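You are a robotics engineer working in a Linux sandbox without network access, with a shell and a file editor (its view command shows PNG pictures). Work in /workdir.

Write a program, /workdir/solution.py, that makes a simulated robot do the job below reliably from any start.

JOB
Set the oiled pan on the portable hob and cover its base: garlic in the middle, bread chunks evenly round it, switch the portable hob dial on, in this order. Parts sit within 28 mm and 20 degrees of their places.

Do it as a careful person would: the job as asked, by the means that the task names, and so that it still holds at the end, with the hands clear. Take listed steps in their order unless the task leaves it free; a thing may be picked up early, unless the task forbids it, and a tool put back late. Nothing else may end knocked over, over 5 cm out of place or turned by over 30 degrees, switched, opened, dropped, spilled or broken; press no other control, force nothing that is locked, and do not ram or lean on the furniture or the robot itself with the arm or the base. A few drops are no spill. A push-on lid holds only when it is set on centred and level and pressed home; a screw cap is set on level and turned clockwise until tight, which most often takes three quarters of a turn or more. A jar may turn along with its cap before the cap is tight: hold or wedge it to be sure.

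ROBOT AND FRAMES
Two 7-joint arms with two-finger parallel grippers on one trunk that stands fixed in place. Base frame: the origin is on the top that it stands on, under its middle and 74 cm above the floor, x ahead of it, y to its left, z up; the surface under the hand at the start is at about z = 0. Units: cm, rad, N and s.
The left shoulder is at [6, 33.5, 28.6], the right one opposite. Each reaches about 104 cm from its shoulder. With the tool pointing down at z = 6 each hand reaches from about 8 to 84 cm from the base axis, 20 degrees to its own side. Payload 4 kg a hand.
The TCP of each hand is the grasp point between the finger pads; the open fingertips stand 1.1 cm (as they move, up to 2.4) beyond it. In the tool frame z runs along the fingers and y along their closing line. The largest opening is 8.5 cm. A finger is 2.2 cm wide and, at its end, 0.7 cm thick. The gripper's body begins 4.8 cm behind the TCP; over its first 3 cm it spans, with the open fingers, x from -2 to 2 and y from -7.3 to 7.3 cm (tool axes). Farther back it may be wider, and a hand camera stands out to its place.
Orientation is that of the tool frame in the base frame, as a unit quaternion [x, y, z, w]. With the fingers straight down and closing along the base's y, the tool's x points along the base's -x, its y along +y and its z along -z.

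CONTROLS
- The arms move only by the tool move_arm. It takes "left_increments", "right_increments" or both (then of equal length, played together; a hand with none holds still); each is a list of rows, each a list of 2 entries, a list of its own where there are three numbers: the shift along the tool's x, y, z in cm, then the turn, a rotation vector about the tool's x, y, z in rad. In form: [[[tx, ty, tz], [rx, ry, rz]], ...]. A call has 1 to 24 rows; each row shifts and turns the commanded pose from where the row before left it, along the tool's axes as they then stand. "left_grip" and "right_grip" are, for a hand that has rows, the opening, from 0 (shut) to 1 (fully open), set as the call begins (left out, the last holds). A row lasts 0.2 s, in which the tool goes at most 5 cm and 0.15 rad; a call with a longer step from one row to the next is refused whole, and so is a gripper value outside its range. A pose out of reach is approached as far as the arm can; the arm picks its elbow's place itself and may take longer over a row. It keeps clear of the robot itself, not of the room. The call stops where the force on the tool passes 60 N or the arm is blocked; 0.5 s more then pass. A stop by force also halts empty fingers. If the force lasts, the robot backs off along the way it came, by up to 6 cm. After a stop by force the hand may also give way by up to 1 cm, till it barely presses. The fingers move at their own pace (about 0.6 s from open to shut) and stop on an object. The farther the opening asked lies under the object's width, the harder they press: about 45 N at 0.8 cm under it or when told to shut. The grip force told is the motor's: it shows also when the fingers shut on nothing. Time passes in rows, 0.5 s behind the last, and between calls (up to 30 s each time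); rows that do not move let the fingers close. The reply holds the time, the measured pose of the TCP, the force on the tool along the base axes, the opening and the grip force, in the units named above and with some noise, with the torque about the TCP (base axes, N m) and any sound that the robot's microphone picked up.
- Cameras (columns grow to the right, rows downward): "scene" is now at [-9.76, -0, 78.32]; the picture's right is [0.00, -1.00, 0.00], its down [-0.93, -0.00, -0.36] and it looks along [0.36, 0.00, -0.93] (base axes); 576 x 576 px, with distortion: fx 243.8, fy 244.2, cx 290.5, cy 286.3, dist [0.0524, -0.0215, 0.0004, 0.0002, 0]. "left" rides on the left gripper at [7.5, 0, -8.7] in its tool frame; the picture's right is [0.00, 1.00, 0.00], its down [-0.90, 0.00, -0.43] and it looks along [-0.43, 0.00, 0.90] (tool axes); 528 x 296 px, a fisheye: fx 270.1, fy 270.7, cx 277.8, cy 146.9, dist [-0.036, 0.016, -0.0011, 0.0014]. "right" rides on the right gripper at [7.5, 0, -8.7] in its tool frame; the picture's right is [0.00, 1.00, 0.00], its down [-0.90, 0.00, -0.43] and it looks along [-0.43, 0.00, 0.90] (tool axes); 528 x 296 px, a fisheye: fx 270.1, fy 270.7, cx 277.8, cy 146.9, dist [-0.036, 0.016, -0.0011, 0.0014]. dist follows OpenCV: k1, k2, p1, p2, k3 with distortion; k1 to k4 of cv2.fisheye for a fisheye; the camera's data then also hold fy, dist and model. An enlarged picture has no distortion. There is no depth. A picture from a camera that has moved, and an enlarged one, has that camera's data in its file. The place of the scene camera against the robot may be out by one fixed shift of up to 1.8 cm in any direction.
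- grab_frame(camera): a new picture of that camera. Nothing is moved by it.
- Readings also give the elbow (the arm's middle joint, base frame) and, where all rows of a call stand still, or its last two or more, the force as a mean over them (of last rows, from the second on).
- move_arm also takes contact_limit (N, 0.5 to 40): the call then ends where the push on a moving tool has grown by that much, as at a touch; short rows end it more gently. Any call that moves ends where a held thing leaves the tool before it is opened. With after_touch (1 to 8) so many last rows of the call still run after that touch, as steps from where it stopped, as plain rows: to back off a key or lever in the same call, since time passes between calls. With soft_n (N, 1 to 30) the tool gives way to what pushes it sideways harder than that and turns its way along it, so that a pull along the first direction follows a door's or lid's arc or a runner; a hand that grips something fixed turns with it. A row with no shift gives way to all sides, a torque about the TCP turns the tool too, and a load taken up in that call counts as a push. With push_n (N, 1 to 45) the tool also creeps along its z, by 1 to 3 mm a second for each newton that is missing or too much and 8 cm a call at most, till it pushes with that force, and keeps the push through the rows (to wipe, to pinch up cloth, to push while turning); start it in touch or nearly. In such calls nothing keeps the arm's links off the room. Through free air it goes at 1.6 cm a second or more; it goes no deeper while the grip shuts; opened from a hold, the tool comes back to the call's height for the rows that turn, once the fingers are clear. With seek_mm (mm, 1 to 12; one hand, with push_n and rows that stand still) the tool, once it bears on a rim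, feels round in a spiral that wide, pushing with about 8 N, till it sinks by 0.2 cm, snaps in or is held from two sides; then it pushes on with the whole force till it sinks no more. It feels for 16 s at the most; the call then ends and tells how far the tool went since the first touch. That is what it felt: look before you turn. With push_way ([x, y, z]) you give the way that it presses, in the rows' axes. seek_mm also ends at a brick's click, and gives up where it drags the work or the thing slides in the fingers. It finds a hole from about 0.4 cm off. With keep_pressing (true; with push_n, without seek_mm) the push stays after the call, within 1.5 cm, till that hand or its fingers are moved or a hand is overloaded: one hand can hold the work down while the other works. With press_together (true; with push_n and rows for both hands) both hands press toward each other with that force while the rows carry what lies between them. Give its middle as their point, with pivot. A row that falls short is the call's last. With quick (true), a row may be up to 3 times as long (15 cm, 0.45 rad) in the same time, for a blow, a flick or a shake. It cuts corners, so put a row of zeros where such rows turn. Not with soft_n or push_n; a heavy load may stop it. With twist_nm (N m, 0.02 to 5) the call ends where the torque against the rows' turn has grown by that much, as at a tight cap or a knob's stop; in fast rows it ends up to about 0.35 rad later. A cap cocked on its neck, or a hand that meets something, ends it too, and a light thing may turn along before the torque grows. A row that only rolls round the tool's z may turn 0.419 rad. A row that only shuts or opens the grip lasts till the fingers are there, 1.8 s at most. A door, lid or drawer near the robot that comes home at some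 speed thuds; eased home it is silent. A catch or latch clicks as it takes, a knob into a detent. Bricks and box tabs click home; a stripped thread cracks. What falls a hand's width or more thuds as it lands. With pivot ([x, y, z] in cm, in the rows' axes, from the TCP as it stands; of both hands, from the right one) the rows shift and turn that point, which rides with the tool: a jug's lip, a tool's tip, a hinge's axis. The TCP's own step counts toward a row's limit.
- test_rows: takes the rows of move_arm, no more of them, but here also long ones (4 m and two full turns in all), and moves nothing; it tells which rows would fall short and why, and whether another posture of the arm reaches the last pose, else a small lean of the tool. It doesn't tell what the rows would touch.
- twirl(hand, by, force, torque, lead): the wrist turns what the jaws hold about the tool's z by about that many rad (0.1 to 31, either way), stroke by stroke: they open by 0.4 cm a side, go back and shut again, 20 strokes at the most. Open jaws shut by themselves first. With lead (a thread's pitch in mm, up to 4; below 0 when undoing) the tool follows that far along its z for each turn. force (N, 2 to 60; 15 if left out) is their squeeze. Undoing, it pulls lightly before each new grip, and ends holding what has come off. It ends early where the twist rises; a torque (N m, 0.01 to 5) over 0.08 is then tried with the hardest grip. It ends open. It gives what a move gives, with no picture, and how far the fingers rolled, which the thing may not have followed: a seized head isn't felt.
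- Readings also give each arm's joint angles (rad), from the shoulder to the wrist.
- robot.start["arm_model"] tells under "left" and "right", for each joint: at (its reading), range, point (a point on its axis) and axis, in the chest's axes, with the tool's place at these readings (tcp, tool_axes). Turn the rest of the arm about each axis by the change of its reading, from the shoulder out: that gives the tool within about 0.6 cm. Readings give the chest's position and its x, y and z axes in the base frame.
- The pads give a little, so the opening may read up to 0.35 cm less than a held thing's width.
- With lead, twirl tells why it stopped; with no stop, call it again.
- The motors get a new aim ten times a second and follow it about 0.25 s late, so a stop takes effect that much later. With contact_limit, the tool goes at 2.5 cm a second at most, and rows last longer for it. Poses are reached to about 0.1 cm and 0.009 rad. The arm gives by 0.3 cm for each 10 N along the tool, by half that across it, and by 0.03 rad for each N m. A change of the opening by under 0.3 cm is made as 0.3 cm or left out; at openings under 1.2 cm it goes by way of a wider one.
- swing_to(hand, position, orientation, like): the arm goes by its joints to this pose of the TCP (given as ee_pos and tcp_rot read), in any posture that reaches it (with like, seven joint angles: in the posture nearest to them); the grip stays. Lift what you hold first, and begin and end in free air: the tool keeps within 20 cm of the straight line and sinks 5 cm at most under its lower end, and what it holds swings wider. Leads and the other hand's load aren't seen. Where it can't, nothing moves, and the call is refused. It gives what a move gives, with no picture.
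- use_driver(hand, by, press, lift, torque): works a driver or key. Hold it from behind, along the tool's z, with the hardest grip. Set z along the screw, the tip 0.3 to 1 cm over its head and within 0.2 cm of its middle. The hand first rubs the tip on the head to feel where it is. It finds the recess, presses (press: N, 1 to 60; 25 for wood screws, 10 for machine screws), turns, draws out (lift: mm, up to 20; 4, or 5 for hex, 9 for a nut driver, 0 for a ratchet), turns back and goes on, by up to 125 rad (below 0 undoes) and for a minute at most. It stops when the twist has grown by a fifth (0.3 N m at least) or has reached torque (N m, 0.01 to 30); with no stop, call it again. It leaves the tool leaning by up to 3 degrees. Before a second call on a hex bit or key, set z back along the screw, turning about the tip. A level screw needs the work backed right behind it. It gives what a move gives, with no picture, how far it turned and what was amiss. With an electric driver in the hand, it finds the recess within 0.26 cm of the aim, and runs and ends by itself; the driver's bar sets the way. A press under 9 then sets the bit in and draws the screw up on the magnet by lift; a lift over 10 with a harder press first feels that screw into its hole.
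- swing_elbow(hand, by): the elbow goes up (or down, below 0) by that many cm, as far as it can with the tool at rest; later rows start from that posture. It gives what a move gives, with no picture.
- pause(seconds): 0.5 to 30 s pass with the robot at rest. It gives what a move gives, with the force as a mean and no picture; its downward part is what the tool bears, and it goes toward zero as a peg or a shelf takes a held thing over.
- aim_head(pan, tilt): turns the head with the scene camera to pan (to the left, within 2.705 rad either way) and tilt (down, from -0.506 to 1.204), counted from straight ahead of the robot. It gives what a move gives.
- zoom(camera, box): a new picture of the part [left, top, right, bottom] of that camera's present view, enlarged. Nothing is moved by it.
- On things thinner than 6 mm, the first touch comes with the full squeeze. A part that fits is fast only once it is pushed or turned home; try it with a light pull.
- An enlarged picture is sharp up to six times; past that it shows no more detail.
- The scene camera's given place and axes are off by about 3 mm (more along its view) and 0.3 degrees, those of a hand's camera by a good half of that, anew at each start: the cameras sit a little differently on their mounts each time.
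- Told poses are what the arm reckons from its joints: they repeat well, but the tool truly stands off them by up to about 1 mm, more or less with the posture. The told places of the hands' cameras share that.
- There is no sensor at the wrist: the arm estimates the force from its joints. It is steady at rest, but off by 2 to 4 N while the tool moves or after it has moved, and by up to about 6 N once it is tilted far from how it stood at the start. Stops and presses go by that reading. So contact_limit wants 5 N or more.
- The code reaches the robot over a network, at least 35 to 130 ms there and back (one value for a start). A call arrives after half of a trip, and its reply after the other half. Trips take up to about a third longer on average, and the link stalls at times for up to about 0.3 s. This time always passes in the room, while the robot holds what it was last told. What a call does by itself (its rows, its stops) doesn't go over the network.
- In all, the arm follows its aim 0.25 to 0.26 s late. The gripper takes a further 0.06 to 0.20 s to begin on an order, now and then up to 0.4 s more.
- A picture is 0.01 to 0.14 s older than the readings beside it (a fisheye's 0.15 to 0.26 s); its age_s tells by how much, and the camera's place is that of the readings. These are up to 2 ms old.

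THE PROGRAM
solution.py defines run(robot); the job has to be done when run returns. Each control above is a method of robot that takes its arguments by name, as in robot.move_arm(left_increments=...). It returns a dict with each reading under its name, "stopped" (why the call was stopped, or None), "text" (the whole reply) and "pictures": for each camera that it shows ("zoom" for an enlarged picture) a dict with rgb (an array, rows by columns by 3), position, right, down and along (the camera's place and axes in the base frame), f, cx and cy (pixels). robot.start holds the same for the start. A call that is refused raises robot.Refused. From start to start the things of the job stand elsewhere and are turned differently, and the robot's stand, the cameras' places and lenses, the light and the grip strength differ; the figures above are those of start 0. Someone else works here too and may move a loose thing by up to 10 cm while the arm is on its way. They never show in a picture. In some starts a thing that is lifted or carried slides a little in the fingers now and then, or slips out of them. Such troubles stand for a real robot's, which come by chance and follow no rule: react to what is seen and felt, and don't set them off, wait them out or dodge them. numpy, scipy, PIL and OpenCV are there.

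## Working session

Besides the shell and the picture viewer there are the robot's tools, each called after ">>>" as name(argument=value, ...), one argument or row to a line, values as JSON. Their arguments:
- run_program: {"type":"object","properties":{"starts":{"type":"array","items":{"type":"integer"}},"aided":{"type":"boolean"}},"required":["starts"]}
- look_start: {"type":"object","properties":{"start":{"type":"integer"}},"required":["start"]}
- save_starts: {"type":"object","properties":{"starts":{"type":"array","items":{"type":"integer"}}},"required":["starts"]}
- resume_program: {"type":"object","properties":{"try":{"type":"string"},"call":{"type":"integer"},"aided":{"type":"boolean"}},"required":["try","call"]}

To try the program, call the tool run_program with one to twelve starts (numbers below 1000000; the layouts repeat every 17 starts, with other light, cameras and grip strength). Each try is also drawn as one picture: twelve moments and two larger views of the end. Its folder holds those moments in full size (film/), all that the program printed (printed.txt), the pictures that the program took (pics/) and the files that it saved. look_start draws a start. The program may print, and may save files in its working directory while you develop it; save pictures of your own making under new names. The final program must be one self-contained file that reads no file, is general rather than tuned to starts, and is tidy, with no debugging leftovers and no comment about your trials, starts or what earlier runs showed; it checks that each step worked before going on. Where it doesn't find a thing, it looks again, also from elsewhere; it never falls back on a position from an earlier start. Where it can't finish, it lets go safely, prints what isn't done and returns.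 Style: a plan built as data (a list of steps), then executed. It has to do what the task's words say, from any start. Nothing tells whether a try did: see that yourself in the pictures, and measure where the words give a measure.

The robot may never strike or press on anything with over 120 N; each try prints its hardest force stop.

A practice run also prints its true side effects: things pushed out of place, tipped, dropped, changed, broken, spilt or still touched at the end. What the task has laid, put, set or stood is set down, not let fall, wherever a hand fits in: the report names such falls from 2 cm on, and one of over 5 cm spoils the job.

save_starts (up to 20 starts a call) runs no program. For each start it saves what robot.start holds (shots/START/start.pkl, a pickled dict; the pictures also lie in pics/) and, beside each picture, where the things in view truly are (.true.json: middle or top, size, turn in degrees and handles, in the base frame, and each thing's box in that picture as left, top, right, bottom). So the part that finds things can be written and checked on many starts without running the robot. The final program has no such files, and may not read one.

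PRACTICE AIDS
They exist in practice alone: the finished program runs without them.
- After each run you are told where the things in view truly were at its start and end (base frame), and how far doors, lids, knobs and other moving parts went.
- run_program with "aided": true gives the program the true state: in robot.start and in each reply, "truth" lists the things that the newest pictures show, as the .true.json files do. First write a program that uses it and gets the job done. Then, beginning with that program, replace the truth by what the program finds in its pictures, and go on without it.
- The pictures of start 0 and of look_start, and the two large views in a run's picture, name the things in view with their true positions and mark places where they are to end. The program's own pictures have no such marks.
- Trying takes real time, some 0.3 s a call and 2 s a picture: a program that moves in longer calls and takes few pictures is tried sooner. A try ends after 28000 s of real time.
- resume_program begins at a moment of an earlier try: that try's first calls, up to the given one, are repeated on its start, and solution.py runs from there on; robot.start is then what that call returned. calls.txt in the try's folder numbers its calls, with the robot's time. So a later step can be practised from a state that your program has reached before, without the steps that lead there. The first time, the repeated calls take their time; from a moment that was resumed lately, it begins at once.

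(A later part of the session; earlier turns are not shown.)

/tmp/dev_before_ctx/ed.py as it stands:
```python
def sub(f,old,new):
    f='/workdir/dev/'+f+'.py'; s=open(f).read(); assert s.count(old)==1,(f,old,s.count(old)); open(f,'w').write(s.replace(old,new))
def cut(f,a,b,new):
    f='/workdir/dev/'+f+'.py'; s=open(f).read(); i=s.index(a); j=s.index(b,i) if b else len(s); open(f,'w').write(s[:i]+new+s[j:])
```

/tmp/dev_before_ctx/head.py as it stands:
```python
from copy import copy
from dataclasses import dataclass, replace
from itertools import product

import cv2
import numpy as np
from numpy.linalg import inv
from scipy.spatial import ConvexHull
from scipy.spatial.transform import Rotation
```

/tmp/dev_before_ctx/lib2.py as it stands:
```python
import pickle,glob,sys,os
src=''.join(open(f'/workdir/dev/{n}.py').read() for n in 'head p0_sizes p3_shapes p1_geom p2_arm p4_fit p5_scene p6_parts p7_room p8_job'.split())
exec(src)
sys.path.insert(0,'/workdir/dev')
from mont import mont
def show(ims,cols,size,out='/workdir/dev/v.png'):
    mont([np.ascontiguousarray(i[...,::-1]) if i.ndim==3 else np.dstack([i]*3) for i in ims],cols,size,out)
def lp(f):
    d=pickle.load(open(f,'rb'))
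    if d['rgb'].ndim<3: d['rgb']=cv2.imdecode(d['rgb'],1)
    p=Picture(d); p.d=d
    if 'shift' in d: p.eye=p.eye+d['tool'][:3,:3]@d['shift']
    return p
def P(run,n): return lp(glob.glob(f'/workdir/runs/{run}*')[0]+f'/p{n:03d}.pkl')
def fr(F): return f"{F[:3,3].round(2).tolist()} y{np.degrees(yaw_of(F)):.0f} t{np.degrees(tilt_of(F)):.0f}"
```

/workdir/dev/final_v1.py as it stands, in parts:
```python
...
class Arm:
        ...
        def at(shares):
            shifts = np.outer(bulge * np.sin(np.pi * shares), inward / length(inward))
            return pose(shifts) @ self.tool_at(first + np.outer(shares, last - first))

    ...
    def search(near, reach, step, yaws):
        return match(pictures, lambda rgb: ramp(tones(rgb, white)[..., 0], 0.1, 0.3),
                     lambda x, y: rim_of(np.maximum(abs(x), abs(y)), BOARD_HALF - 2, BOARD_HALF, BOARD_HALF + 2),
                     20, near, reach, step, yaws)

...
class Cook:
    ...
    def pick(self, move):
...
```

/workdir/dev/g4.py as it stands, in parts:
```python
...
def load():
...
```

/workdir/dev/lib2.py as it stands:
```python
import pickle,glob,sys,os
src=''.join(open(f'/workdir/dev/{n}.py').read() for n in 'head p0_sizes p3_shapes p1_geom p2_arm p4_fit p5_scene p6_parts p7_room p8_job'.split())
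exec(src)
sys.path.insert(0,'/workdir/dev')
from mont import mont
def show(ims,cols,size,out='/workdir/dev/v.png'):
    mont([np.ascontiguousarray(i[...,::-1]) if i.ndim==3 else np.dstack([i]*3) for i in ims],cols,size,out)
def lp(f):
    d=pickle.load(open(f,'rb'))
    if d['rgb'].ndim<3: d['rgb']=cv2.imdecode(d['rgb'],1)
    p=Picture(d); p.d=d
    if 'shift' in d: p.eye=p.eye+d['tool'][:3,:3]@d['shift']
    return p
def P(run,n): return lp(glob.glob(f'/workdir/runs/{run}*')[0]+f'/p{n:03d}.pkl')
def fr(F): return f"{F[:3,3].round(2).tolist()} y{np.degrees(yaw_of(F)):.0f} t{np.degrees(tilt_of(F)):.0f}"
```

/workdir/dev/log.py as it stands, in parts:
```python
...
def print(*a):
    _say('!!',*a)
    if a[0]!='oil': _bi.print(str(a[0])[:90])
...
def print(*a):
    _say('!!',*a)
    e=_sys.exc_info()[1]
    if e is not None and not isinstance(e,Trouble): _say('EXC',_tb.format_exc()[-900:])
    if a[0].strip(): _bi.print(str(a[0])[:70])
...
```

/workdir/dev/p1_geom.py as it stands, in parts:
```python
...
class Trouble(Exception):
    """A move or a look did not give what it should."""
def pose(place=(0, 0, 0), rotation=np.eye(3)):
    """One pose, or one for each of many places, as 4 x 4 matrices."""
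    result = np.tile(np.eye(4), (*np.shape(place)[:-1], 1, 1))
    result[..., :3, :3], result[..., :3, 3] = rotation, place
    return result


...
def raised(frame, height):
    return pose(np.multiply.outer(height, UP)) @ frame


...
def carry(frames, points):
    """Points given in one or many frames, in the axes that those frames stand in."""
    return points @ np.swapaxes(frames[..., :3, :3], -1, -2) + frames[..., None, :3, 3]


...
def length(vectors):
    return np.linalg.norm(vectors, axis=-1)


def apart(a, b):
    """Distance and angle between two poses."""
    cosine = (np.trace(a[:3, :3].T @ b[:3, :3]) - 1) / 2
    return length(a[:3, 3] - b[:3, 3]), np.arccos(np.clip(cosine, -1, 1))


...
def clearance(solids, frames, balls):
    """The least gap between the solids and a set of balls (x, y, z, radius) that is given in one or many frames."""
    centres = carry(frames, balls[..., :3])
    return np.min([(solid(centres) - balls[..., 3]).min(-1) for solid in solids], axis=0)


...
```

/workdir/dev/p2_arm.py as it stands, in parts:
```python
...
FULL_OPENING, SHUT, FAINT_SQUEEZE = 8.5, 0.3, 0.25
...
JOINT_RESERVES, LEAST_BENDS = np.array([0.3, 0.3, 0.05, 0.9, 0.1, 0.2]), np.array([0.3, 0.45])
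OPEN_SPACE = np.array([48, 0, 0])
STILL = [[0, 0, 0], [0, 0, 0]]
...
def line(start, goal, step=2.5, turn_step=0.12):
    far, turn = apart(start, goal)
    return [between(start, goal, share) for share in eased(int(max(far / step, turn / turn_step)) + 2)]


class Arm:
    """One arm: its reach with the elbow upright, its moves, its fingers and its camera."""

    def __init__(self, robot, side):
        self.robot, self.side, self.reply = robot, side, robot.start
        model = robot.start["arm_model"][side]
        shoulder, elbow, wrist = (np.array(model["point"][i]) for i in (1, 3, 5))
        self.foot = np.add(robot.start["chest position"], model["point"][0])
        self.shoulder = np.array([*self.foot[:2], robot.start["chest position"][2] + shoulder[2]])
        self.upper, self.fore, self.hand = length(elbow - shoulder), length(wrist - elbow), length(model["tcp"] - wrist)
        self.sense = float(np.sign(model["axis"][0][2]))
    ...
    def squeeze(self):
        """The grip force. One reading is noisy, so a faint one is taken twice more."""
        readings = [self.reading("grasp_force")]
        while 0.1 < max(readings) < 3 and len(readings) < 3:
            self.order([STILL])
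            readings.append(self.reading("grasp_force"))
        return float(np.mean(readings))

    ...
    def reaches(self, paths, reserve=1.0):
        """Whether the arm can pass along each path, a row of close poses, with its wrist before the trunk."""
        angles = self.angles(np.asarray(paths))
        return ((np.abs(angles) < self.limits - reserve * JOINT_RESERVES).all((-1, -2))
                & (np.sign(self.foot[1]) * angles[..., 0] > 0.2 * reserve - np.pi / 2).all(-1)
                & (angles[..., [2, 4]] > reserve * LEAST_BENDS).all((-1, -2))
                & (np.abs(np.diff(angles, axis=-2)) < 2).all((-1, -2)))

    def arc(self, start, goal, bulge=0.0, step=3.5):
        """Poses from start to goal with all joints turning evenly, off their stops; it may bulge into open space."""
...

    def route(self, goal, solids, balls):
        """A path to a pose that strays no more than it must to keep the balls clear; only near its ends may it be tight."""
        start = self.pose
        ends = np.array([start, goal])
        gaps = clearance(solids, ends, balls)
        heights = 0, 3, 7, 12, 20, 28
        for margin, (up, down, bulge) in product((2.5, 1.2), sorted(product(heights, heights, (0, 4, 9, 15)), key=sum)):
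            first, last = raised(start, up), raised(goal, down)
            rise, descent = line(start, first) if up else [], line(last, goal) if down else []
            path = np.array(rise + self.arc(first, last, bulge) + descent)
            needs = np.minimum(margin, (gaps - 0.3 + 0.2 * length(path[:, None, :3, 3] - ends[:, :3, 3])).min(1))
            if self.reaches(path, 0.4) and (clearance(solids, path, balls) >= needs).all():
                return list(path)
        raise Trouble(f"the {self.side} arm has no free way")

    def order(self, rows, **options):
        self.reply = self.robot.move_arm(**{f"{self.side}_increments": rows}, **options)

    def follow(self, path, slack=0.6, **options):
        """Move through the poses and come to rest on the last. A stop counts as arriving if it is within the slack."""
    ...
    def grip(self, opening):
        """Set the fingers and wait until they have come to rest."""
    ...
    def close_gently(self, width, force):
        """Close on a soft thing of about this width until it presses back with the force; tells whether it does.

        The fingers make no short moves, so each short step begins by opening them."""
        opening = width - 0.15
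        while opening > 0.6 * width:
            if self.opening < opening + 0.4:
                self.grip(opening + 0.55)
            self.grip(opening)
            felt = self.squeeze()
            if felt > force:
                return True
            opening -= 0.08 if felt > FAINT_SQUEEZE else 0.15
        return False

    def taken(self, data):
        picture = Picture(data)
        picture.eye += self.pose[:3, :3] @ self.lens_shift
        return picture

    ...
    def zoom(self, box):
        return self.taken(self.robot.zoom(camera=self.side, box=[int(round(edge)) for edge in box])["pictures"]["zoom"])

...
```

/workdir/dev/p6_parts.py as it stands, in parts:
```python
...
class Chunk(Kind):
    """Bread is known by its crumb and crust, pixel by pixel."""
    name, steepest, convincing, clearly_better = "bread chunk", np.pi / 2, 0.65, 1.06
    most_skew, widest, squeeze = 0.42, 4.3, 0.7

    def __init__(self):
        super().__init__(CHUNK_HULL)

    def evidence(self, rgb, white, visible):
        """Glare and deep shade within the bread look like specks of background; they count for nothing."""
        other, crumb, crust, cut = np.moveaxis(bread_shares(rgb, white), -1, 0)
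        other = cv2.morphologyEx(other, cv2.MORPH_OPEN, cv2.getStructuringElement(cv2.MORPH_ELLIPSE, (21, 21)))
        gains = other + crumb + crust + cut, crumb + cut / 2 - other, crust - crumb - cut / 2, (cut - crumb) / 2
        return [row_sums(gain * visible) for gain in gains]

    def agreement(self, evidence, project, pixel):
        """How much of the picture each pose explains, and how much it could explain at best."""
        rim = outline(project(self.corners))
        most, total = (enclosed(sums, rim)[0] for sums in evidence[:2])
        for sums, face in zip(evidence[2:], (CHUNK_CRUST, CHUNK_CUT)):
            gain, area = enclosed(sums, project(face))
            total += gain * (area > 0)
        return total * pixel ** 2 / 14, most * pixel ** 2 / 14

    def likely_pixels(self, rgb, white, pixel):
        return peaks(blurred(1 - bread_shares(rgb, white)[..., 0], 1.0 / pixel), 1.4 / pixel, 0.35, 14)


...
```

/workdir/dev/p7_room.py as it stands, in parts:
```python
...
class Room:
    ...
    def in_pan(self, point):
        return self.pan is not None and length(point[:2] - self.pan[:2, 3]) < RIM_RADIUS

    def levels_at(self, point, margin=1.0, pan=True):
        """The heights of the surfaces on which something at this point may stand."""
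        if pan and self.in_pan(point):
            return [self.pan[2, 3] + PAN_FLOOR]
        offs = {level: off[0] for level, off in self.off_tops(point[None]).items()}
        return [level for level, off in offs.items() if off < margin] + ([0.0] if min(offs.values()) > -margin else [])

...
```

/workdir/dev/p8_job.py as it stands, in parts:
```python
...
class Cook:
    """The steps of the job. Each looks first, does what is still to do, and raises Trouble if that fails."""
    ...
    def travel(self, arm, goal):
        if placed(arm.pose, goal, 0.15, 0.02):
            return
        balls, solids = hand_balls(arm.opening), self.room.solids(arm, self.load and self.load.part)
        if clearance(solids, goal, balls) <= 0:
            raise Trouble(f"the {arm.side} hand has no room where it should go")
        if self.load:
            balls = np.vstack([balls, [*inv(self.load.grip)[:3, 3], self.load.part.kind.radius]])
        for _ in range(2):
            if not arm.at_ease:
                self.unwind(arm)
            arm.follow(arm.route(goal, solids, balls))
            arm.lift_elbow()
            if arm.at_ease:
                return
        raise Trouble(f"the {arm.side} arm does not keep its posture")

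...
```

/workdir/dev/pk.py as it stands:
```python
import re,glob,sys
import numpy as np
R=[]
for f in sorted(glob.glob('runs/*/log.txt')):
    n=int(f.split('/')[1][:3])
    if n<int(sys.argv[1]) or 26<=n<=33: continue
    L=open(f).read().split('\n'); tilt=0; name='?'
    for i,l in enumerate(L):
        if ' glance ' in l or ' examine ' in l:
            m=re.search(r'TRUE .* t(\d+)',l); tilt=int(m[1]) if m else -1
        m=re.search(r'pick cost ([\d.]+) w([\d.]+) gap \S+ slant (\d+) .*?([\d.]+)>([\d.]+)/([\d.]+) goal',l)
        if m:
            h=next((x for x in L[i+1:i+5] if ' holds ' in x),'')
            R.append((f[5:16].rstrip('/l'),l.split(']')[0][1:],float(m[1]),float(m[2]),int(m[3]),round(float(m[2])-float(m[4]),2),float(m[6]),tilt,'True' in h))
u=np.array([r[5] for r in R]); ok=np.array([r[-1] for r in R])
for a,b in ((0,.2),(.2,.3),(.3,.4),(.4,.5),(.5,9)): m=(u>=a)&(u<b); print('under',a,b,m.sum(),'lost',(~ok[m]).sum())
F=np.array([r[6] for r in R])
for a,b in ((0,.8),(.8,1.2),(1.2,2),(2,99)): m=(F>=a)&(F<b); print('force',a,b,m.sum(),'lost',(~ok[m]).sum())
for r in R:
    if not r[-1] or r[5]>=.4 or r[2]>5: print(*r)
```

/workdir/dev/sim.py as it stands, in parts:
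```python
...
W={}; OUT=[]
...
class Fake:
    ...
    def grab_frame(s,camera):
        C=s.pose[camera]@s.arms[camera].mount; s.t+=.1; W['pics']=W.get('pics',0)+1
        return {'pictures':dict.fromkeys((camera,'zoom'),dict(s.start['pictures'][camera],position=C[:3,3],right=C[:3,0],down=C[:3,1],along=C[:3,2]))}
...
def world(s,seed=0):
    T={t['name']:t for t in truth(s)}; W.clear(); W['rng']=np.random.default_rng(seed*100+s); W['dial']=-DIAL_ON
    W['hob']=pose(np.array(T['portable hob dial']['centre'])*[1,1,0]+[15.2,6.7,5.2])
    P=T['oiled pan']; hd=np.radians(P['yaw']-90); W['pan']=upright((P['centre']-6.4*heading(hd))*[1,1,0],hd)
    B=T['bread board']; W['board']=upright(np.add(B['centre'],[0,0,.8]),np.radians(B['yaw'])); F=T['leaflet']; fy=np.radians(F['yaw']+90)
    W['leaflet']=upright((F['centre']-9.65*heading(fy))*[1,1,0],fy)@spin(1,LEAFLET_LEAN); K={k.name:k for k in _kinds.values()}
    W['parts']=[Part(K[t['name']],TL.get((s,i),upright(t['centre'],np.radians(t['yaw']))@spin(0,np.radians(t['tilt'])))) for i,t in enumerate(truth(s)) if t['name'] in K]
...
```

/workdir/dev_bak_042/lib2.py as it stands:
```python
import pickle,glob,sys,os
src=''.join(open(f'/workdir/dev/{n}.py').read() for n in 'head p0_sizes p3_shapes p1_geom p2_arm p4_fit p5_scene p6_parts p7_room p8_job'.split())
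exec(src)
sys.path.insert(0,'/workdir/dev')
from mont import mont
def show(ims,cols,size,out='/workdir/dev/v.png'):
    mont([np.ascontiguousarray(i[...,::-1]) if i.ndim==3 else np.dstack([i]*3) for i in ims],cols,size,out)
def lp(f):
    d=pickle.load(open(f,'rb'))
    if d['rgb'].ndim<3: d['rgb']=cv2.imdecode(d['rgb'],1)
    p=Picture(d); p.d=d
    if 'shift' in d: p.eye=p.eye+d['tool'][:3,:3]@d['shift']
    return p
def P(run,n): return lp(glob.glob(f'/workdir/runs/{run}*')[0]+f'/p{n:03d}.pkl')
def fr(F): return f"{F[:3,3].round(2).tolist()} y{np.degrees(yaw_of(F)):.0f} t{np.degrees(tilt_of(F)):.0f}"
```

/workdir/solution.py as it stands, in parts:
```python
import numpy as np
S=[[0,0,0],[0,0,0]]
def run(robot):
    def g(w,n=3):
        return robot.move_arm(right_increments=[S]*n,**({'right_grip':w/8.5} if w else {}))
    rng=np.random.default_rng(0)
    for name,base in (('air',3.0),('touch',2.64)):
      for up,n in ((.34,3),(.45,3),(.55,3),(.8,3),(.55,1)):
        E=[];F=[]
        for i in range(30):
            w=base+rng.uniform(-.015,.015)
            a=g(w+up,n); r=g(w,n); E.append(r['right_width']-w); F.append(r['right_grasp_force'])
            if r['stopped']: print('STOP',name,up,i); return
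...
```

```bash
cd /workdir && cp dev/final_v1.py solution.py; python - <<'E'
import re,glob,pickle,numpy as np
for f in sorted(glob.glob('runs/0[34]*/log.txt')):
    if int(f[5:8])<34: continue
    L=open(f).read().split('\n'); pick=None; prev=None
    P=[]
    for g in sorted(glob.glob(f[:-7]+'p[0-9]*.pkl')):
        d=pickle.load(open(g,'rb')); P.append((d['t'],d['truth']))
    for i,l in enumerate(L):
        m=re.search(r'(examine|glance True) \[(.*?)\] y(-?\d+) t(\d+)',l)
        if m: src=(eval('['+m[2]+']'),int(m[4]))
        m=re.search(r'pick cost ([\d.]+) w([\d.]+) gap \S+ slant (\d+).*/([\d.]+)( DRAG)? goal (\[.*?\])',l)
        if m: pick=(float(m[1]),float(m[2]),int(m[3]),float(m[4]),eval(m[6]),src,float(l[1:l.index(']')])); done=False
        m=re.search(r'holds False F\S+ (\[.*?\])',l)
        if m and pick and not done:
            done=True; t=float(l[1:l.index(']')]); at=np.array(eval(m[1])); name='garlic clove' if pick[1]<2.75 else 'bread chunk'
            known=[np.array(x['centre']) for tt,T in P if tt<pick[6] and tt>pick[6]-400 for x in T or [] if x['name']==name]
            s=np.array(pick[5][0]); known=[k for k in known if np.linalg.norm(k-s)>1.5]
            new=[x for tt,T in P if t+3<tt<t+70 for x in T or [] if x['name']==name and all(np.linalg.norm(k-x['centre'])>1.2 for k in known)]
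            stop=any('STOP' in x and 'held' in x for x in L[max(i-3,0):i])
            e=np.array(new[0]['centre']) if new else s*np.nan
            print(f[5:16].rstrip('/l'),name[0],f"t{t:.0f} cost {pick[0]} tilt {pick[5][1]} F{pick[3]} from {s.round(0)} lost@ {at.round(0)} {'stop' if stop else '    '} landed {e.round(0)} d_lost {np.linalg.norm((e-at)[:2]):.0f} d_src {np.linalg.norm((e-s)[:2]):.0f}")
E
```

```text
034_start20 b t509 cost 14.8 tilt 165 F6.1 from [16. -1.  1.] lost@ [ 40. -45.   6.] stop landed [nan nan nan] d_lost nan d_src nan
034_start24 g t268 cost 1.3 tilt 0 F5.3 from [ 41. -13.   3.] lost@ [39.  9. 12.] stop landed [40. -6.  1.] d_lost 15 d_src 7
034_start29 b t568 cost 2.3 tilt 0 F2.2 from [ 45. -30.   2.] lost@ [48. -5. 14.] stop landed [51. -7.  1.] d_lost 3 d_src 24
037_start24 b t476 cost 4.2 tilt 0 F1.4 from [20. -7.  1.] lost@ [ 36. -18.   8.]      landed [20. -7.  2.] d_lost 20 d_src 0
037_start24 b t644 cost 4.0 tilt 0 F0.7 from [20. -7.  2.] lost@ [ 37. -18.   8.]      landed [ 32. -15.   3.] d_lost 6 d_src 14
037_start24 g t1482 cost 14.9 tilt 151 F1.3 from [19. -7.  1.] lost@ [ 35. -21.   8.]      landed [18. -7.  1.] d_lost 22 d_src 0
038_start18 b t216 cost 1.7 tilt 0 F1.0 from [ 32. -37.   2.] lost@ [45.  8. 12.]      landed [ 26. -36.   2.] d_lost 49 d_src 6
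038_start18 b t476 cost 2.3 tilt 0 F0.4 from [ 33. -20.   3.] lost@ [43. 13. 12.]      landed [ 33. -21.   3.] d_lost 35 d_src 0
038_start21 b t621 cost 2.3 tilt 0 F0.9 from [ 32. -18.   3.] lost@ [ 32. -18.   8.] stop landed [36. 13.  7.] d_lost 31 d_src 31
038_start22 b t284 cost 2.1 tilt 0 F1.3 from [ 18. -12.   2.] lost@ [ 18. -12.  14.] stop landed [22. -3.  2.] d_lost 10 d_src 10
038_start22 b t399 cost 2.9 tilt 0 F1.5 from [ 48. -30.   2.] lost@ [ 28. -32.   7.] stop landed [39. 19.  7.] d_lost 52 d_src 49
038_start22 b t645 cost 2.3 tilt 0 F1.1 from [45. -7.  3.] lost@ [35.  9. 12.]      landed [44. -7.  3.] d_lost 19 d_src 0
042_start27 g t179 cost 4.1 tilt 0 F2.4 from [ 28. -40.   2.] lost@ [39. -2. 12.]      landed [ 28. -40.   2.] d_lost 39 d_src 0
042_start37 g t384 cost 14.7 tilt 151 F2.8 from [18. -2.  1.] lost@ [ 34. -16.   9.] stop landed [ 29. -10.   3.] d_lost 8 d_src 13
042_start37 g t513 cost 6.7 tilt 94 F2.8 from [ 29. -10.   3.] lost@ [ 41. -22.   8.]      landed [ 28. -10.   3.] d_lost 17 d_src 0
042_start37 g t669 cost 15.1 tilt 150 F1.9 from [ 43. -24.   2.] lost@ [ 41. -22.   8.]      landed [ 43. -24.   2.] d_lost 2 d_src 0
043_start25 b t508 cost 3.5 tilt 0 F1.3 from [19.  1.  2.] lost@ [33. 13. 12.]      landed [19.  1.  2.] d_lost 19 d_src 0
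043_start25 b t867 cost 4.5 tilt 0 F0.9 from [ 38. -29.   2.] lost@ [34. 18. 12.]      landed [ 38. -29.   2.] d_lost 47 d_src 0
043_start30 b t1236 cost 7.0 tilt 0 F0.9 from [42. -8.  3.] lost@ [ 37. -18.   8.]      landed [42. -7.  3.] d_lost 12 d_src 0
043_start32 b t413 cost 2.3 tilt 0 F0.8 from [ 43. -20.   3.] lost@ [43. 13. 12.]      landed [ 43. -20.   3.] d_lost 33 d_src 0
043_start34 b t1410 cost 3.5 tilt 0 F1.2 from [ 36. -24.   3.] lost@ [ 27. -12.   4.] stop landed [30. -1.  7.] d_lost 11 d_src 24
043_start34 b t1508 cost 6.2 tilt 51 F0.7 from [ 28. -12.   2.] lost@ [ 36. -24.   8.]      landed [ 28. -12.   2.] d_lost 15 d_src 0
043_start34 b t1678 cost 8.4 tilt 102 F0.9 from [ 26. -12.   2.] lost@ [ 36. -24.   9.]      landed [ 26. -11.   2.] d_lost 16 d_src 0
043_start41 b t919 cost 2.3 tilt 0 F1.2 from [ 40. -19.   3.] lost@ [43.  4. 12.]      landed [ 40. -20.   3.] d_lost 24 d_src 0
043_start42 b t312 cost 3.8 tilt 0 F0.6 from [ 38. -29.   2.] lost@ [44. 13. 12.]      landed [ 38. -29.   2.] d_lost 43 d_src 0
043_start42 b t690 cost 2.3 tilt 0 F0.7 from [ 43. -15.   3.] lost@ [ 20. -17.   7.] stop landed [43. 17.  7.] d_lost 41 d_src 32
043_start42 b t866 cost 2.5 tilt 0 F1.2 from [ 38. -17.   3.] lost@ [ 21. -17.   7.] stop landed [34. 18.  7.] d_lost 38 d_src 35
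046_start10 g t285 cost 1.3 tilt 0 F5.0 from [ 49. -36.   1.] lost@ [47. -2. 15.] stop landed [37. -6.  1.] d_lost 10 d_src 32
046_start10 g t1130 cost 13.9 tilt 142 F1.9 from [ 20. -11.   1.] lost@ [ 42. -18.   8.]      landed [ 20. -11.   1.] d_lost 23 d_src 0
046_start10 g t1394 cost 13.6 tilt 142 F1.1 from [ 40. -20.   3.] lost@ [ 42. -18.   8.]      landed [ 40. -20.   2.] d_lost 3 d_src 0
046_start10 g t1549 cost 14.2 tilt 142 F3.0 from [ 40. -20.   3.] lost@ [ 44. -19.   6.] stop landed [ 44. -18.   2.] d_lost 1 d_src 4
046_start10 b t1788 cost 2.1 tilt 0 F2.2 from [ 35. -28.   3.] lost@ [45.  8. 19.] stop landed [42.  8.  7.] d_lost 3 d_src 36
046_start10 b t228 cost 2.0 tilt 0 F0.5 from [ 32. -48.   1.] lost@ [45. -2. 12.]      landed [ 32. -48.   2.] d_lost 48 d_src 1
```

```bash
cd /workdir && python dev/pk.py 34 | head -9; cat dev/sim.py | head -70; grep -n "def clearance" -A14 dev/p1_geom.py
```

```text
under 0 0.2 70 lost 9
under 0.2 0.3 54 lost 4
under 0.3 0.4 111 lost 5
under 0.4 0.5 16 lost 1
under 0.5 9 25 lost 8
force 0 0.8 49 lost 5
force 0.8 1.2 84 lost 7
force 1.2 2 79 lost 7
force 2 99 64 lost 8
"""Offline planning test: ideal robot, perception from truth.  python dev/sim.py [-v] [-jSEED] starts"""
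exec(open('/workdir/dev/lib2.py').read())
import time,traceback
RUN={int(d.split('start')[1]):d for d in glob.glob('/workdir/runs/01[12]_start*')}
truth=lambda s:pickle.load(open(RUN[s]+'/truth.pkl','rb'))
TL={(it['s'],it['i']):it['O'] for it in pickle.load(open('/workdir/dev/state3.pkl','rb'))[2] if it['O'][2,2]<.99}
W={}; OUT=[]
_kinds={Clove:Clove(),Chunk:Chunk()}; _Cl,_Ch=Clove,Chunk
Clove=lambda:_kinds[_Cl]; Chunk=lambda:_kinds[_Ch]; Chunk.name=_Ch.name; Clove.name=_Cl.name
class Fake:
    class Refused(Exception): pass
    def __init__(s,n):
        s.start=pickle.load(open(f'/workdir/shots/{n}/start.pkl','rb')); s.state=dict(s.start); s.arms={a:Arm(s,a) for a in('left','right')}; s.t=0; s.n=0
        s.pose={a:s.arms[a].pose for a in s.arms}; s.ready=set()
    def out(s):
        for a,T in s.pose.items():
            A=s.arms[a]; s.state[a+'_ee_pos']=T[:3,3].tolist(); s.state[a+'_tcp_rot']=Rotation.from_matrix(T[:3,:3]).as_quat().tolist(); q=A.angles(T)
            s.state[a+'_elbow']=(pose(A.shoulder)@spin(2,q[0])@spin(1,q[1])@pose(A.upper*UP))[:3,3].tolist(); s.state[a+'_joint angles']=A.posture(T)
        s.state['stopped']=None; s.n+=1; return dict(s.state)
    def move_arm(s,**k):
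        for a in s.arms:
            for sh,tu in k.get(a+'_increments',[]):
                if length(np.array(sh))>5 or length(np.array(tu))>.15: raise s.Refused(f'row too long {sh} {tu}')
                s.pose[a]=s.pose[a]@pose(sh,Rotation.from_rotvec(tu).as_matrix()); s.t+=.2
                q=s.arms[a].angles(s.pose[a]); L=s.arms[a].limits
                if a in s.ready and (abs(q)>L).any(): OUT.append(f'LIMIT {a} {q.round(2)}')
            if a+'_grip' in k:
                w=k[a+'_grip']*8.5; s.state[a+'_width']=max(w,.35); s.state[a+'_grasp_force']=4 if w<W.get('w',0) else 0
        s.t+=.5; return s.out()
    def swing_to(s,hand,position,orientation,like): s.pose[hand]=pose(position,Rotation.from_quat(orientation).as_matrix()); s.ready.add(hand); return s.out()
    def grab_frame(s,camera):
        C=s.pose[camera]@s.arms[camera].mount; s.t+=.1; W['pics']=W.get('pics',0)+1
        return {'pictures':dict.fromkeys((camera,'zoom'),dict(s.start['pictures'][camera],position=C[:3,3],right=C[:3,0],down=C[:3,1],along=C[:3,2]))}
    def zoom(s,camera,box): return s.grab_frame(camera)
def noisy(F,p=.08,a=.03): return pose([*W['rng'].normal(0,p,2),0])@F@spin(2,W['rng'].normal(0,a))
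table_tone=lambda v:np.zeros(3)+v[0].eye*0
find_hob=lambda v:W['hob']; find_board=lambda v,w:W['board']; find_leaflet=lambda v:W['leaflet']
find_dial=lambda p,n:upright(n,W['dial'])
find_oil=lambda v,w,n,r:(raised(W['pan'],PAN_FLOOR),1)
find_pan=lambda v,w,n,r:noisy(W['pan'],.1,.02) if length(W['pan'][:2,3]-n[:2])<5 else None
def near(p): return min(W['parts'],key=lambda q:length((q.frame-p.frame)[:3,3]))
Cook.parts_in=lambda c,t,k,n:[(Part(k,noisy(p.frame)),1.3) for p in W['parts'] if p.kind is k]
def _ex(c,part):
    pics=[]
    for _ in range(4 if tilt_of(part.frame)>.1 else 2):
        c.travel(c.right,c.room.next_view(c.right,part,CLOSE_UP,pics)); pics.append(c.right.look())
    part.frame=noisy(near(part).frame)
Cook.examine=_ex
def _gl(c,p): p.frame=noisy(near(p).frame); return True
Cook.glance=_gl
Cook.holds=lambda c:True
_pick,_put,_low,_sw=Cook.pick,Cook.put,Cook.lower_pan,Cook.switch_on
def pick(c,m):
    W['w']=m.width; W['held']=near(m.part); sl=lambda T:f'{np.degrees(np.pi-tilt_of(T@m.grip)):.0f}'
    d=c.room.in_pan(m.goal[:3,3]); OUT.append((f'{m.cost:.1f}' if m.cost<3 else f'{m.cost:.1f}/w{m.width:.1f}/s{sl(m.part.frame)},{sl(m.goal)}') if d and m.lifted else f'{"ASIDE" if m.lifted else ("DRAG" if m.width>SHUT else "PUSH")+str((m.goal-m.part.frame)[:2,3].round())}({m.part.frame[:2,3].round().astype(int)} t{np.degrees(tilt_of(m.part.frame)):.0f}>{np.degrees(tilt_of(m.goal)):.0f} c{m.cost:.1f} w{m.width:.1f} s{sl(m.part.frame)},{sl(m.goal)})')
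    _pick(c,m)
def put(c,goal):
    p=W['held']; _put(c,goal); W['w']=0
    land(c,p,goal)
def settle(r,p,F,rng):
    S=[lambda q:q[...,2],block(r.hob,*HOB_CORNERS),column(r.dial,DIAL_RADIUS,r.dial[2]),block(r.board,(-12,-12,-1.6),(12,12,0)),pan_solid(W['pan'])]+[o.kind.solid(o.frame) for o in W['parts'] if o is not p and length((o.frame-F)[:2,3])<7]
    pts=np.pad(p.kind.skin[::3] if len(p.kind.corners)>50 else p.kind.skin[:400],[(0,0),(0,1)]); com=p.kind.corners.mean(0)*0+p.com if hasattr(p,'com') else np.zeros(3)
    for k in range(260):
        sc=.15 if k<180 else .04
        C=np.concatenate([F[None],jittered(F[None],rng.normal(size=(1,24,6))*sc*np.array([.7,.7,1,.5,.5,.2]))[0]])
        F=C[np.argmin(C[:,2,3]+4*np.maximum(-clearance(S,C,pts),0)+.25*length((C-F)[:,:2,3]))]
    return F
def land(c,p,goal):
    if tilt_of(goal)>.5: p.frame=settle(c.room,p,goal,W['rng'])
    if tilt_of(goal)<=.5 or tilt_of(p.frame)<.3: p.frame=noisy(upright(goal[:3,3]*[1,1,0]+(c.room.levels_at(goal[:3,3])[0]+p.kind.stand)*UP,yaw_of(goal)),.12,.05)
161:def clearance(solids, frames, balls):
162-    """The least gap between the solids and a set of balls (x, y, z, radius) that is given in one or many frames."""
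163-    centres = carry(frames, balls[..., :3])
164-    return np.min([(solid(centres) - balls[..., 3]).min(-1) for solid in solids], axis=0)
165-
166-
167-def as_balls(points):
168-    return np.concatenate([points, 0 * points[..., :1]], -1)
```

```bash
cd /workdir && cat > solution.py <<'E'
import numpy as np
def run(robot):
    s=robot.start
    print({k:s.get(k) for k in ('time','right_ee_pos','right_tcp_rot','right_width','right_grasp_force','right_ft_force','stopped')})
    for _ in range(3):
        r=robot.pause(seconds=0.5); print(r['right_width'],r['right_grasp_force'])
    robot.grab_frame(camera='right')
    t=[t for t in robot.zoom(camera='right',box=[190,110,370,290])['truth'] if t['name']=='bread chunk' and t['centre'][1]<-5]
    print(t)
E
```

```text
(no output)
```

>>> resume_program(
  try="045_start1012",
  call=884,
  aided=true,
)

```text
start 1012: the program ran to its end; ended at 1654 s after 5 calls; force stops 0; side effects: chunk is still touched; picture: runs/053_start1012/film.png
truly, at the start (base frame, cm): oiled pan middle [32.4, 30.7, 3.3], turned 64.0 degrees; garlic clove middle [49.2, -31.1, 0.9], turned -118.0 degrees; bread chunk middle [35.2, -27.7, 3.1], turned 90.0 degrees; bread chunk middle [21.9, -8.6, 1.5], turned -80.0 degrees; bread chunk middle [36.5, -12.6, 3.1], turned -8.0 degrees; bread chunk middle [23.0, -33.8, 1.5], turned -26.0 degrees; bread chunk middle [18.4, -22.5, 1.5], turned -40.0 degrees; bread chunk middle [27.8, -26.5, 3.1], turned 89.0 degrees; bread chunk middle [42.0, -37.1, 1.5], turned -65.0 degrees; bread chunk middle [42.8, -24.3, 3.1], turned -55.0 degrees; portable hob dial middle [23.8, 1.9, 6.3], turned to 0.0 degrees (shut 0.0, open 90.0); leaflet middle [62.4, -21.6, 13.3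], turned -90.0 degrees; bread board middle [36.0, -20.2, 0.8], turned -92.0 degrees
truly, at the end (base frame, cm): oiled pan middle [35.7, 13.6, 8.5], turned -150.0 degrees; garlic clove middle [39.0, 7.8, 6.6], turned -89.0 degrees; bread chunk middle [44.7, 7.8, 7.2], turned 2.0 degrees; bread chunk middle [34.9, 12.8, 7.2], turned 137.0 degrees; bread chunk middle [39.2, 13.7, 7.2], turned 90.0 degrees; bread chunk middle [43.8, 12.1, 7.2], turned 50.0 degrees; bread chunk middle [33.5, 8.0, 7.2], turned 175.0 degrees; bread chunk middle [34.2, 3.8, 7.2], turned -128.0 degrees; bread chunk middle [49.3, -35.8, 6.6], turned -166.0 degrees; bread chunk middle [39.0, 2.4, 7.2], turned -89.0 degrees; portable hob dial middle [23.8, 1.9, 6.3], turned to 0.0 degrees (shut 0.0, open 90.0); leaflet middle [62.4, -21.6, 13.3], turned -90.0 degrees; bread board middle [35.9, -20.2, 0.8], turned -92.0 degrees
truly, parts that move: portable hob dial turns from 0 (shut) to 90 (open) degrees: 0 at the start, 0 to 0 on the way, 0 at the end
{'time': 1649.9, 'right_ee_pos': [48.53, -34.32, 8.73], 'right_tcp_rot': [0.881, -0.391, 0.163, 0.209], 'right_width': 3.45, 'right_grasp_force': 0.7, 'right_ft_force': [0.8, 3.1, 0.6], 'stopped': None}
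3.45 1.2
3.45 1.1
3.45 1.8
[{'name': 'bread chunk', 'centre': [49.3, -35.8, 6.6], 'size': [4.7, 3.8, 3.0], 'yaw': -166.0, 'tilt': 101, 'foot_top_z': [4.2, 8.9]}]
```

```bash
cd /workdir && cp dev/final_v1.py solution.py && sed -n 70,140p dev/sim.py; nproc
```

```text
    if tilt_of(goal)<=.5 or tilt_of(p.frame)<.3: p.frame=noisy(upright(goal[:3,3]*[1,1,0]+(c.room.levels_at(goal[:3,3])[0]+p.kind.stand)*UP,yaw_of(goal)),.12,.05)
_sh=Cook.shove
def shove(c,m):
    p=W['held']; _sh(c,m); W['w']=0; land(c,p,m.goal)
Cook.shove=shove
def low(c,g): OUT.append(f'pan side {np.degrees(np.arctan2(g[1,3],g[0,3])):.0f}'); _low(c,g); W['pan']=noisy(c.room.pan,.2,.02)
Cook.pick,Cook.put,Cook.lower_pan=pick,put,low
_fo=Arm.follow
def fo(a,p,**k):
    _fo(a,p,**k)
    if 'twist_nm' in k: W['dial']=DIAL_ON
Arm.follow=fo
_ro=Arm.route
def ro(a,*x,**k):
    try: return _ro(a,*x,**k)
    except Trouble:
        W['fail']=(a,a.pose,x); OUT.append('ROUTE '+'>'.join(f.name for f in traceback.extract_stack()[-5:-2])); raise
Arm.route=ro
def print(*a):
    OUT.append('!'+str(a[0])[:70]); e=sys.exc_info()[1]
    if e is not None and not isinstance(e,Trouble): OUT.append(traceback.format_exc()[-500:])
def world(s,seed=0):
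    T={t['name']:t for t in truth(s)}; W.clear(); W['rng']=np.random.default_rng(seed*100+s); W['dial']=-DIAL_ON
    W['hob']=pose(np.array(T['portable hob dial']['centre'])*[1,1,0]+[15.2,6.7,5.2])
    P=T['oiled pan']; hd=np.radians(P['yaw']-90); W['pan']=upright((P['centre']-6.4*heading(hd))*[1,1,0],hd)
    B=T['bread board']; W['board']=upright(np.add(B['centre'],[0,0,.8]),np.radians(B['yaw'])); F=T['leaflet']; fy=np.radians(F['yaw']+90)
    W['leaflet']=upright((F['centre']-9.65*heading(fy))*[1,1,0],fy)@spin(1,LEAFLET_LEAN); K={k.name:k for k in _kinds.values()}
    W['parts']=[Part(K[t['name']],TL.get((s,i),upright(t['centre'],np.radians(t['yaw']))@spin(0,np.radians(t['tilt'])))) for i,t in enumerate(truth(s)) if t['name'] in K]
def go(s,seed=0):
    world(s,seed); OUT.clear(); r=Fake(s); t=time.time()
    try: run(r)
    except Exception: OUT.append(traceback.format_exc()[-600:])
    o=[x for i,x in enumerate(OUT) if x not in OUT[max(i-2,0):i] or x[0].isdigit()]
    sys.stdout.write(f'{s}: cpu {time.time()-t:.0f} t {r.t:.0f} | '+' | '.join(o).replace('!Done: the pan is on the hob with its base covered, and the hob is on.','OK')+'\n'); sys.stdout.flush()
if __name__=='__main__':
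    seed=next((int(a[2:]) for a in sys.argv if a[:2]=='-j'),0)
    for s in [int(a) for a in sys.argv[1:] if a[0]!='-']: go(s,seed)
2
```

```bash
cd /workdir && cat > dev/carry.py <<'E'
"""carry heights in the offline plan: python dev/carry.py starts"""
__name__='x'
exec(open('/workdir/dev/sim.py').read())
REC=[]; _i=Cook.__init__
def init(c,r): _i(c,r); W['cook']=c
Cook.__init__=init
_mv=Fake.move_arm
def mv(s,**k):
    c=W.get('cook')
    if c and c.load:
        T=s.pose['right']
        for sh,tu in k.get('right_increments',[]):
            T=T@pose(sh,Rotation.from_rotvec(tu).as_matrix()); p=(T@inv(c.load.grip))[:3,3]
            h=p[2]-max(c.room.levels_at(p,0) or [0])-c.load.part.kind.stand
            REC.append((W['s'],id(c.load),*p,h,min(p[1]-(W['hob'][1,3]-60),p[0]+6),c.room.in_pan(p)))
    return _mv(s,**k)
Fake.move_arm=mv
for s in map(int,sys.argv[1:]):
    world(s); OUT.clear(); W['s']=s; n=len(REC); r=Fake(s); run(r)
    A=np.array(REC[n:],float); B=A[A[:,7]==0]; risk=.2*np.exp(-B[:,6]/np.maximum(B[:,5],.1))
    sys.stdout.write(f"{s}: rows {len(A)} out of pan {len(B)} h pct {np.percentile(B[:,5],[25,50,75,95,100]).round(1)} in pan {np.percentile(A[A[:,7]==1,5],[50,100]).round(1)} edge min {B[:,6].min():.0f} risk {risk.sum():.2f} t {r.t:.0f} {[o for o in OUT if o[0] in '!LR' and 'Done' not in o]}\n"); sys.stdout.flush()
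    pickle.dump(A,open(f'/tmp/carry{s}.pkl','wb'))
E
(python dev/carry.py 0 1 2 3 > /tmp/c1.txt 2>&1 & python dev/carry.py 9 10 12 15 > /tmp/c2.txt 2>&1; wait); cat /tmp/c1.txt /tmp/c2.txt
```

```text
0: rows 605 out of pan 370 h pct [ 3.   5.   8.9 14.6 17.9] in pan [ 3.1 12.1] edge min 15 risk 1.98 t 545 []
1: rows 502 out of pan 267 h pct [ 3.   5.2  8.8 12.4 14.2] in pan [ 3.1 12.1] edge min 15 risk 1.25 t 460 []
2: rows 559 out of pan 324 h pct [ 3.2  5.   8.3 13.7 17. ] in pan [ 3.1 12.1] edge min 15 risk 1.20 t 541 []
3: rows 632 out of pan 387 h pct [ 3.1  5.   8.3 12.1 14.2] in pan [ 3.1 12.1] edge min 16 risk 1.25 t 615 []
9: rows 519 out of pan 281 h pct [ 3.2  5.2  9.1 12.5 14.1] in pan [ 3.1 12.1] edge min 14 risk 1.25 t 540 []
10: rows 561 out of pan 323 h pct [ 3.   5.1  8.6 12.8 15.3] in pan [ 3.1 12.1] edge min 14 risk 1.18 t 520 []
12: rows 531 out of pan 286 h pct [ 3.6  5.1  9.  12.3 14. ] in pan [ 3.1 17.1] edge min 16 risk 1.03 t 531 []
15: rows 586 out of pan 346 h pct [ 2.9  5.1  8.  11.2 14.2] in pan [ 3.1 17.1] edge min 14 risk 0.79 t 616 []
```

```bash
cd /workdir && cat dev/ed.py dev/head.py && grep -n "def raised" -A6 dev/p1_geom.py && grep -n "def pose" -A10 dev/p1_geom.py && grep -n "def carry" -A5 dev/p1_geom.py && rm -rf dev_bak_045 && mkdir dev_bak_045 && cp dev/head.py dev/p[0-8]_*.py dev_bak_045/
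```

```text
def sub(f,old,new):
    f='/workdir/dev/'+f+'.py'; s=open(f).read(); assert s.count(old)==1,(f,old,s.count(old)); open(f,'w').write(s.replace(old,new))
def cut(f,a,b,new):
    f='/workdir/dev/'+f+'.py'; s=open(f).read(); i=s.index(a); j=s.index(b,i) if b else len(s); open(f,'w').write(s[:i]+new+s[j:])
"""Set the oiled pan on the hob, lay the garlic in its middle and the bread round it, and switch the hob on.

All things are found with the hands' cameras. The left hand carries the pan by its rim; the right hand moves the food and
turns the dial. PLAN, at the end, lists the steps. Lengths are in cm, angles in rad, and poses are 4 x 4 matrices.
"""
from contextlib import suppress
from copy import copy
from dataclasses import dataclass
from itertools import product

import cv2
import numpy as np
from numpy.linalg import inv
from scipy.spatial import ConvexHull
from scipy.spatial.transform import Rotation
37:def raised(frame, height):
38-    return pose(np.multiply.outer(height, UP)) @ frame
39-
40-
41-def backed(tool, distance):
42-    return tool @ pose(np.multiply.outer(distance, -UP))
43-
12:def pose(place=(0, 0, 0), rotation=np.eye(3)):
13-    """One pose, or one for each of many places, as 4 x 4 matrices."""
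14-    result = np.tile(np.eye(4), (*np.shape(place)[:-1], 1, 1))
15-    result[..., :3, :3], result[..., :3, 3] = rotation, place
16-    return result
17-
18-
19-def spin(axis, angle):
20-    """The poses that turn about the x (0), y (1) or z (2) axis."""
21-    a, b = (axis + 1) % 3, (axis + 2) % 3
22-    result = np.tile(np.eye(4), (*np.shape(angle), 1, 1))
45:def carry(frames, points):
46-    """Points given in one or many frames, in the axes that those frames stand in."""
47-    return points @ np.swapaxes(frames[..., :3, :3], -1, -2) + frames[..., None, :3, 3]
48-
49-
50-def heading(angle):
```

```bash
cd /workdir && python - <<'E'
exec(open('dev/ed.py').read())
sub('head','from dataclasses import dataclass\nfrom itertools import product','from dataclasses import dataclass\nfrom functools import partial\nfrom itertools import chain, product')
cut('p2_arm','    def route(self, goal, solids, balls):','    def order(self',
'''    def low_ways(self, start, goal, free):
        """Paths that keep to the height of their lower end, and climb only where the poses there are not free."""
        levels = min(start[2, 3], goal[2, 3]) + np.arange(0, 16, 0.5)
        for bulge in BULGES:
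            path = np.array([start, *self.arc(start, goal, bulge)])
            heights = levels[free(raised(path[:, None], levels - path[:, 2, 3:])).argmax(1)]
            heights[[0, -1]], rows = (start[2, 3], goal[2, 3]), np.arange(len(path))
            path = raised(path, (heights - CLIMB * abs(rows[:, None] - rows)).max(1) - path[:, 2, 3])
            yield shortcut(start, path[0]) + list(path[1:]) + shortcut(path[-1], goal)

    def high_ways(self, start, goal):
        """Paths that rise at their start and come down on their goal, those that stray least first."""
        heights = 0, 3, 7, 12, 20, 28
        for up, down, bulge in sorted(product(heights, heights, BULGES), key=sum):
            first, last = raised(start, up), raised(goal, down)
            yield shortcut(start, first) + self.arc(first, last, bulge) + shortcut(last, goal)

    def route(self, goal, solids, balls, low):
        """A path to a pose, a low one if so asked and possible, that keeps the balls clear; near its ends it may be tight."""
        ends = np.array([self.pose, goal])
        gaps = clearance(solids, ends, balls)

        def free(margin, tools):
            eased_off = gaps - 0.3 + 0.2 * length(tools[..., None, :3, 3] - ends[:, :3, 3])
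            return clearance(solids, tools, balls) >= np.minimum(margin, eased_off.min(-1))

        for margin in (2.5, 1.2):
            for path in chain(self.low_ways(*ends, partial(free, margin)) if low else (), self.high_ways(*ends)):
                if self.reaches(path, 0.4) and free(margin, np.array(path)).all():
                    return path
        raise Trouble(f"the {self.side} arm has no free way")

''')
sub('p2_arm','OPEN_SPACE = np.array([48, 0, 0])','OPEN_SPACE, BULGES, CLIMB = np.array([48, 0, 0]), (0, 4, 9, 15), 1.5')
sub('p2_arm','''

class Arm:''','''

def straight(start, goal):
    """A line between two poses, or no rows at all if they are as good as the same."""
    return line(start, goal) if apart(start, goal)[0] > 0.05 else []


class Arm:''')
s=open('dev/p2_arm.py').read().replace('shortcut(','straight('); open('dev/p2_arm.py','w').write(s)
cut('p2_arm','        The fingers make no short moves','    def taken(',
'''        The fingers make no short moves, so each short step begins by opening them. Asked for much more than first touch,
        they overshoot and leave a dent."""
        opening = width + 0.05
        while opening > 0.6 * width:
            if self.opening < opening + 0.4:
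                self.grip(opening + 0.55)
            self.grip(opening)
            felt = self.squeeze()
            if felt > force:
                return True
            opening -= 0.05 if felt > FAINT_SQUEEZE else 0.08
        return False

''')
sub('p8_job','arm.follow(arm.route(goal, solids, balls))','arm.follow(arm.route(goal, solids, balls, low=bool(self.load)))')
sub('p6_parts','most_skew, widest, squeeze = 0.42, 4.3, 0.7','most_skew, widest, squeeze = 0.42, 4.3, 0.8')
E
(python dev/carry.py 0 1 2 3 > /tmp/c1.txt 2>&1 & python dev/carry.py 9 10 12 15 > /tmp/c2.txt 2>&1; wait); cat /tmp/c1.txt /tmp/c2.txt
```

```text
0: rows 536 out of pan 335 h pct [ 2.8  4.5  5.5 11.5 14.5] in pan [2.6 8.4] edge min 15 risk 0.51 t 560 []
1: rows 436 out of pan 236 h pct [ 3.   4.6  6.3 10.4 13.1] in pan [2.6 8.4] edge min 15 risk 0.35 t 470 []
2: rows 499 out of pan 296 h pct [ 3.   4.3  5.5 10.  13.1] in pan [2.6 8.4] edge min 15 risk 0.31 t 556 []
3: rows 571 out of pan 362 h pct [ 3.   5.   5.7  8.9 13.1] in pan [2.6 8.5] edge min 16 risk 0.51 t 632 []
9: rows 463 out of pan 262 h pct [ 3.   5.   6.2  9.4 13. ] in pan [2.6 8.4] edge min 14 risk 0.41 t 553 []
10: rows 494 out of pan 293 h pct [ 3.   5.   5.5 10.3 13.5] in pan [2.6 8.4] edge min 14 risk 0.38 t 533 []
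12: rows 467 out of pan 258 h pct [ 3.   4.7  6.  10.6 12.6] in pan [2.6 8.4] edge min 16 risk 0.31 t 539 []
15: rows 519 out of pan 316 h pct [ 2.2  4.4  5.1  9.  12.6] in pan [2.6 8.4] edge min 14 risk 0.28 t 632 []
```

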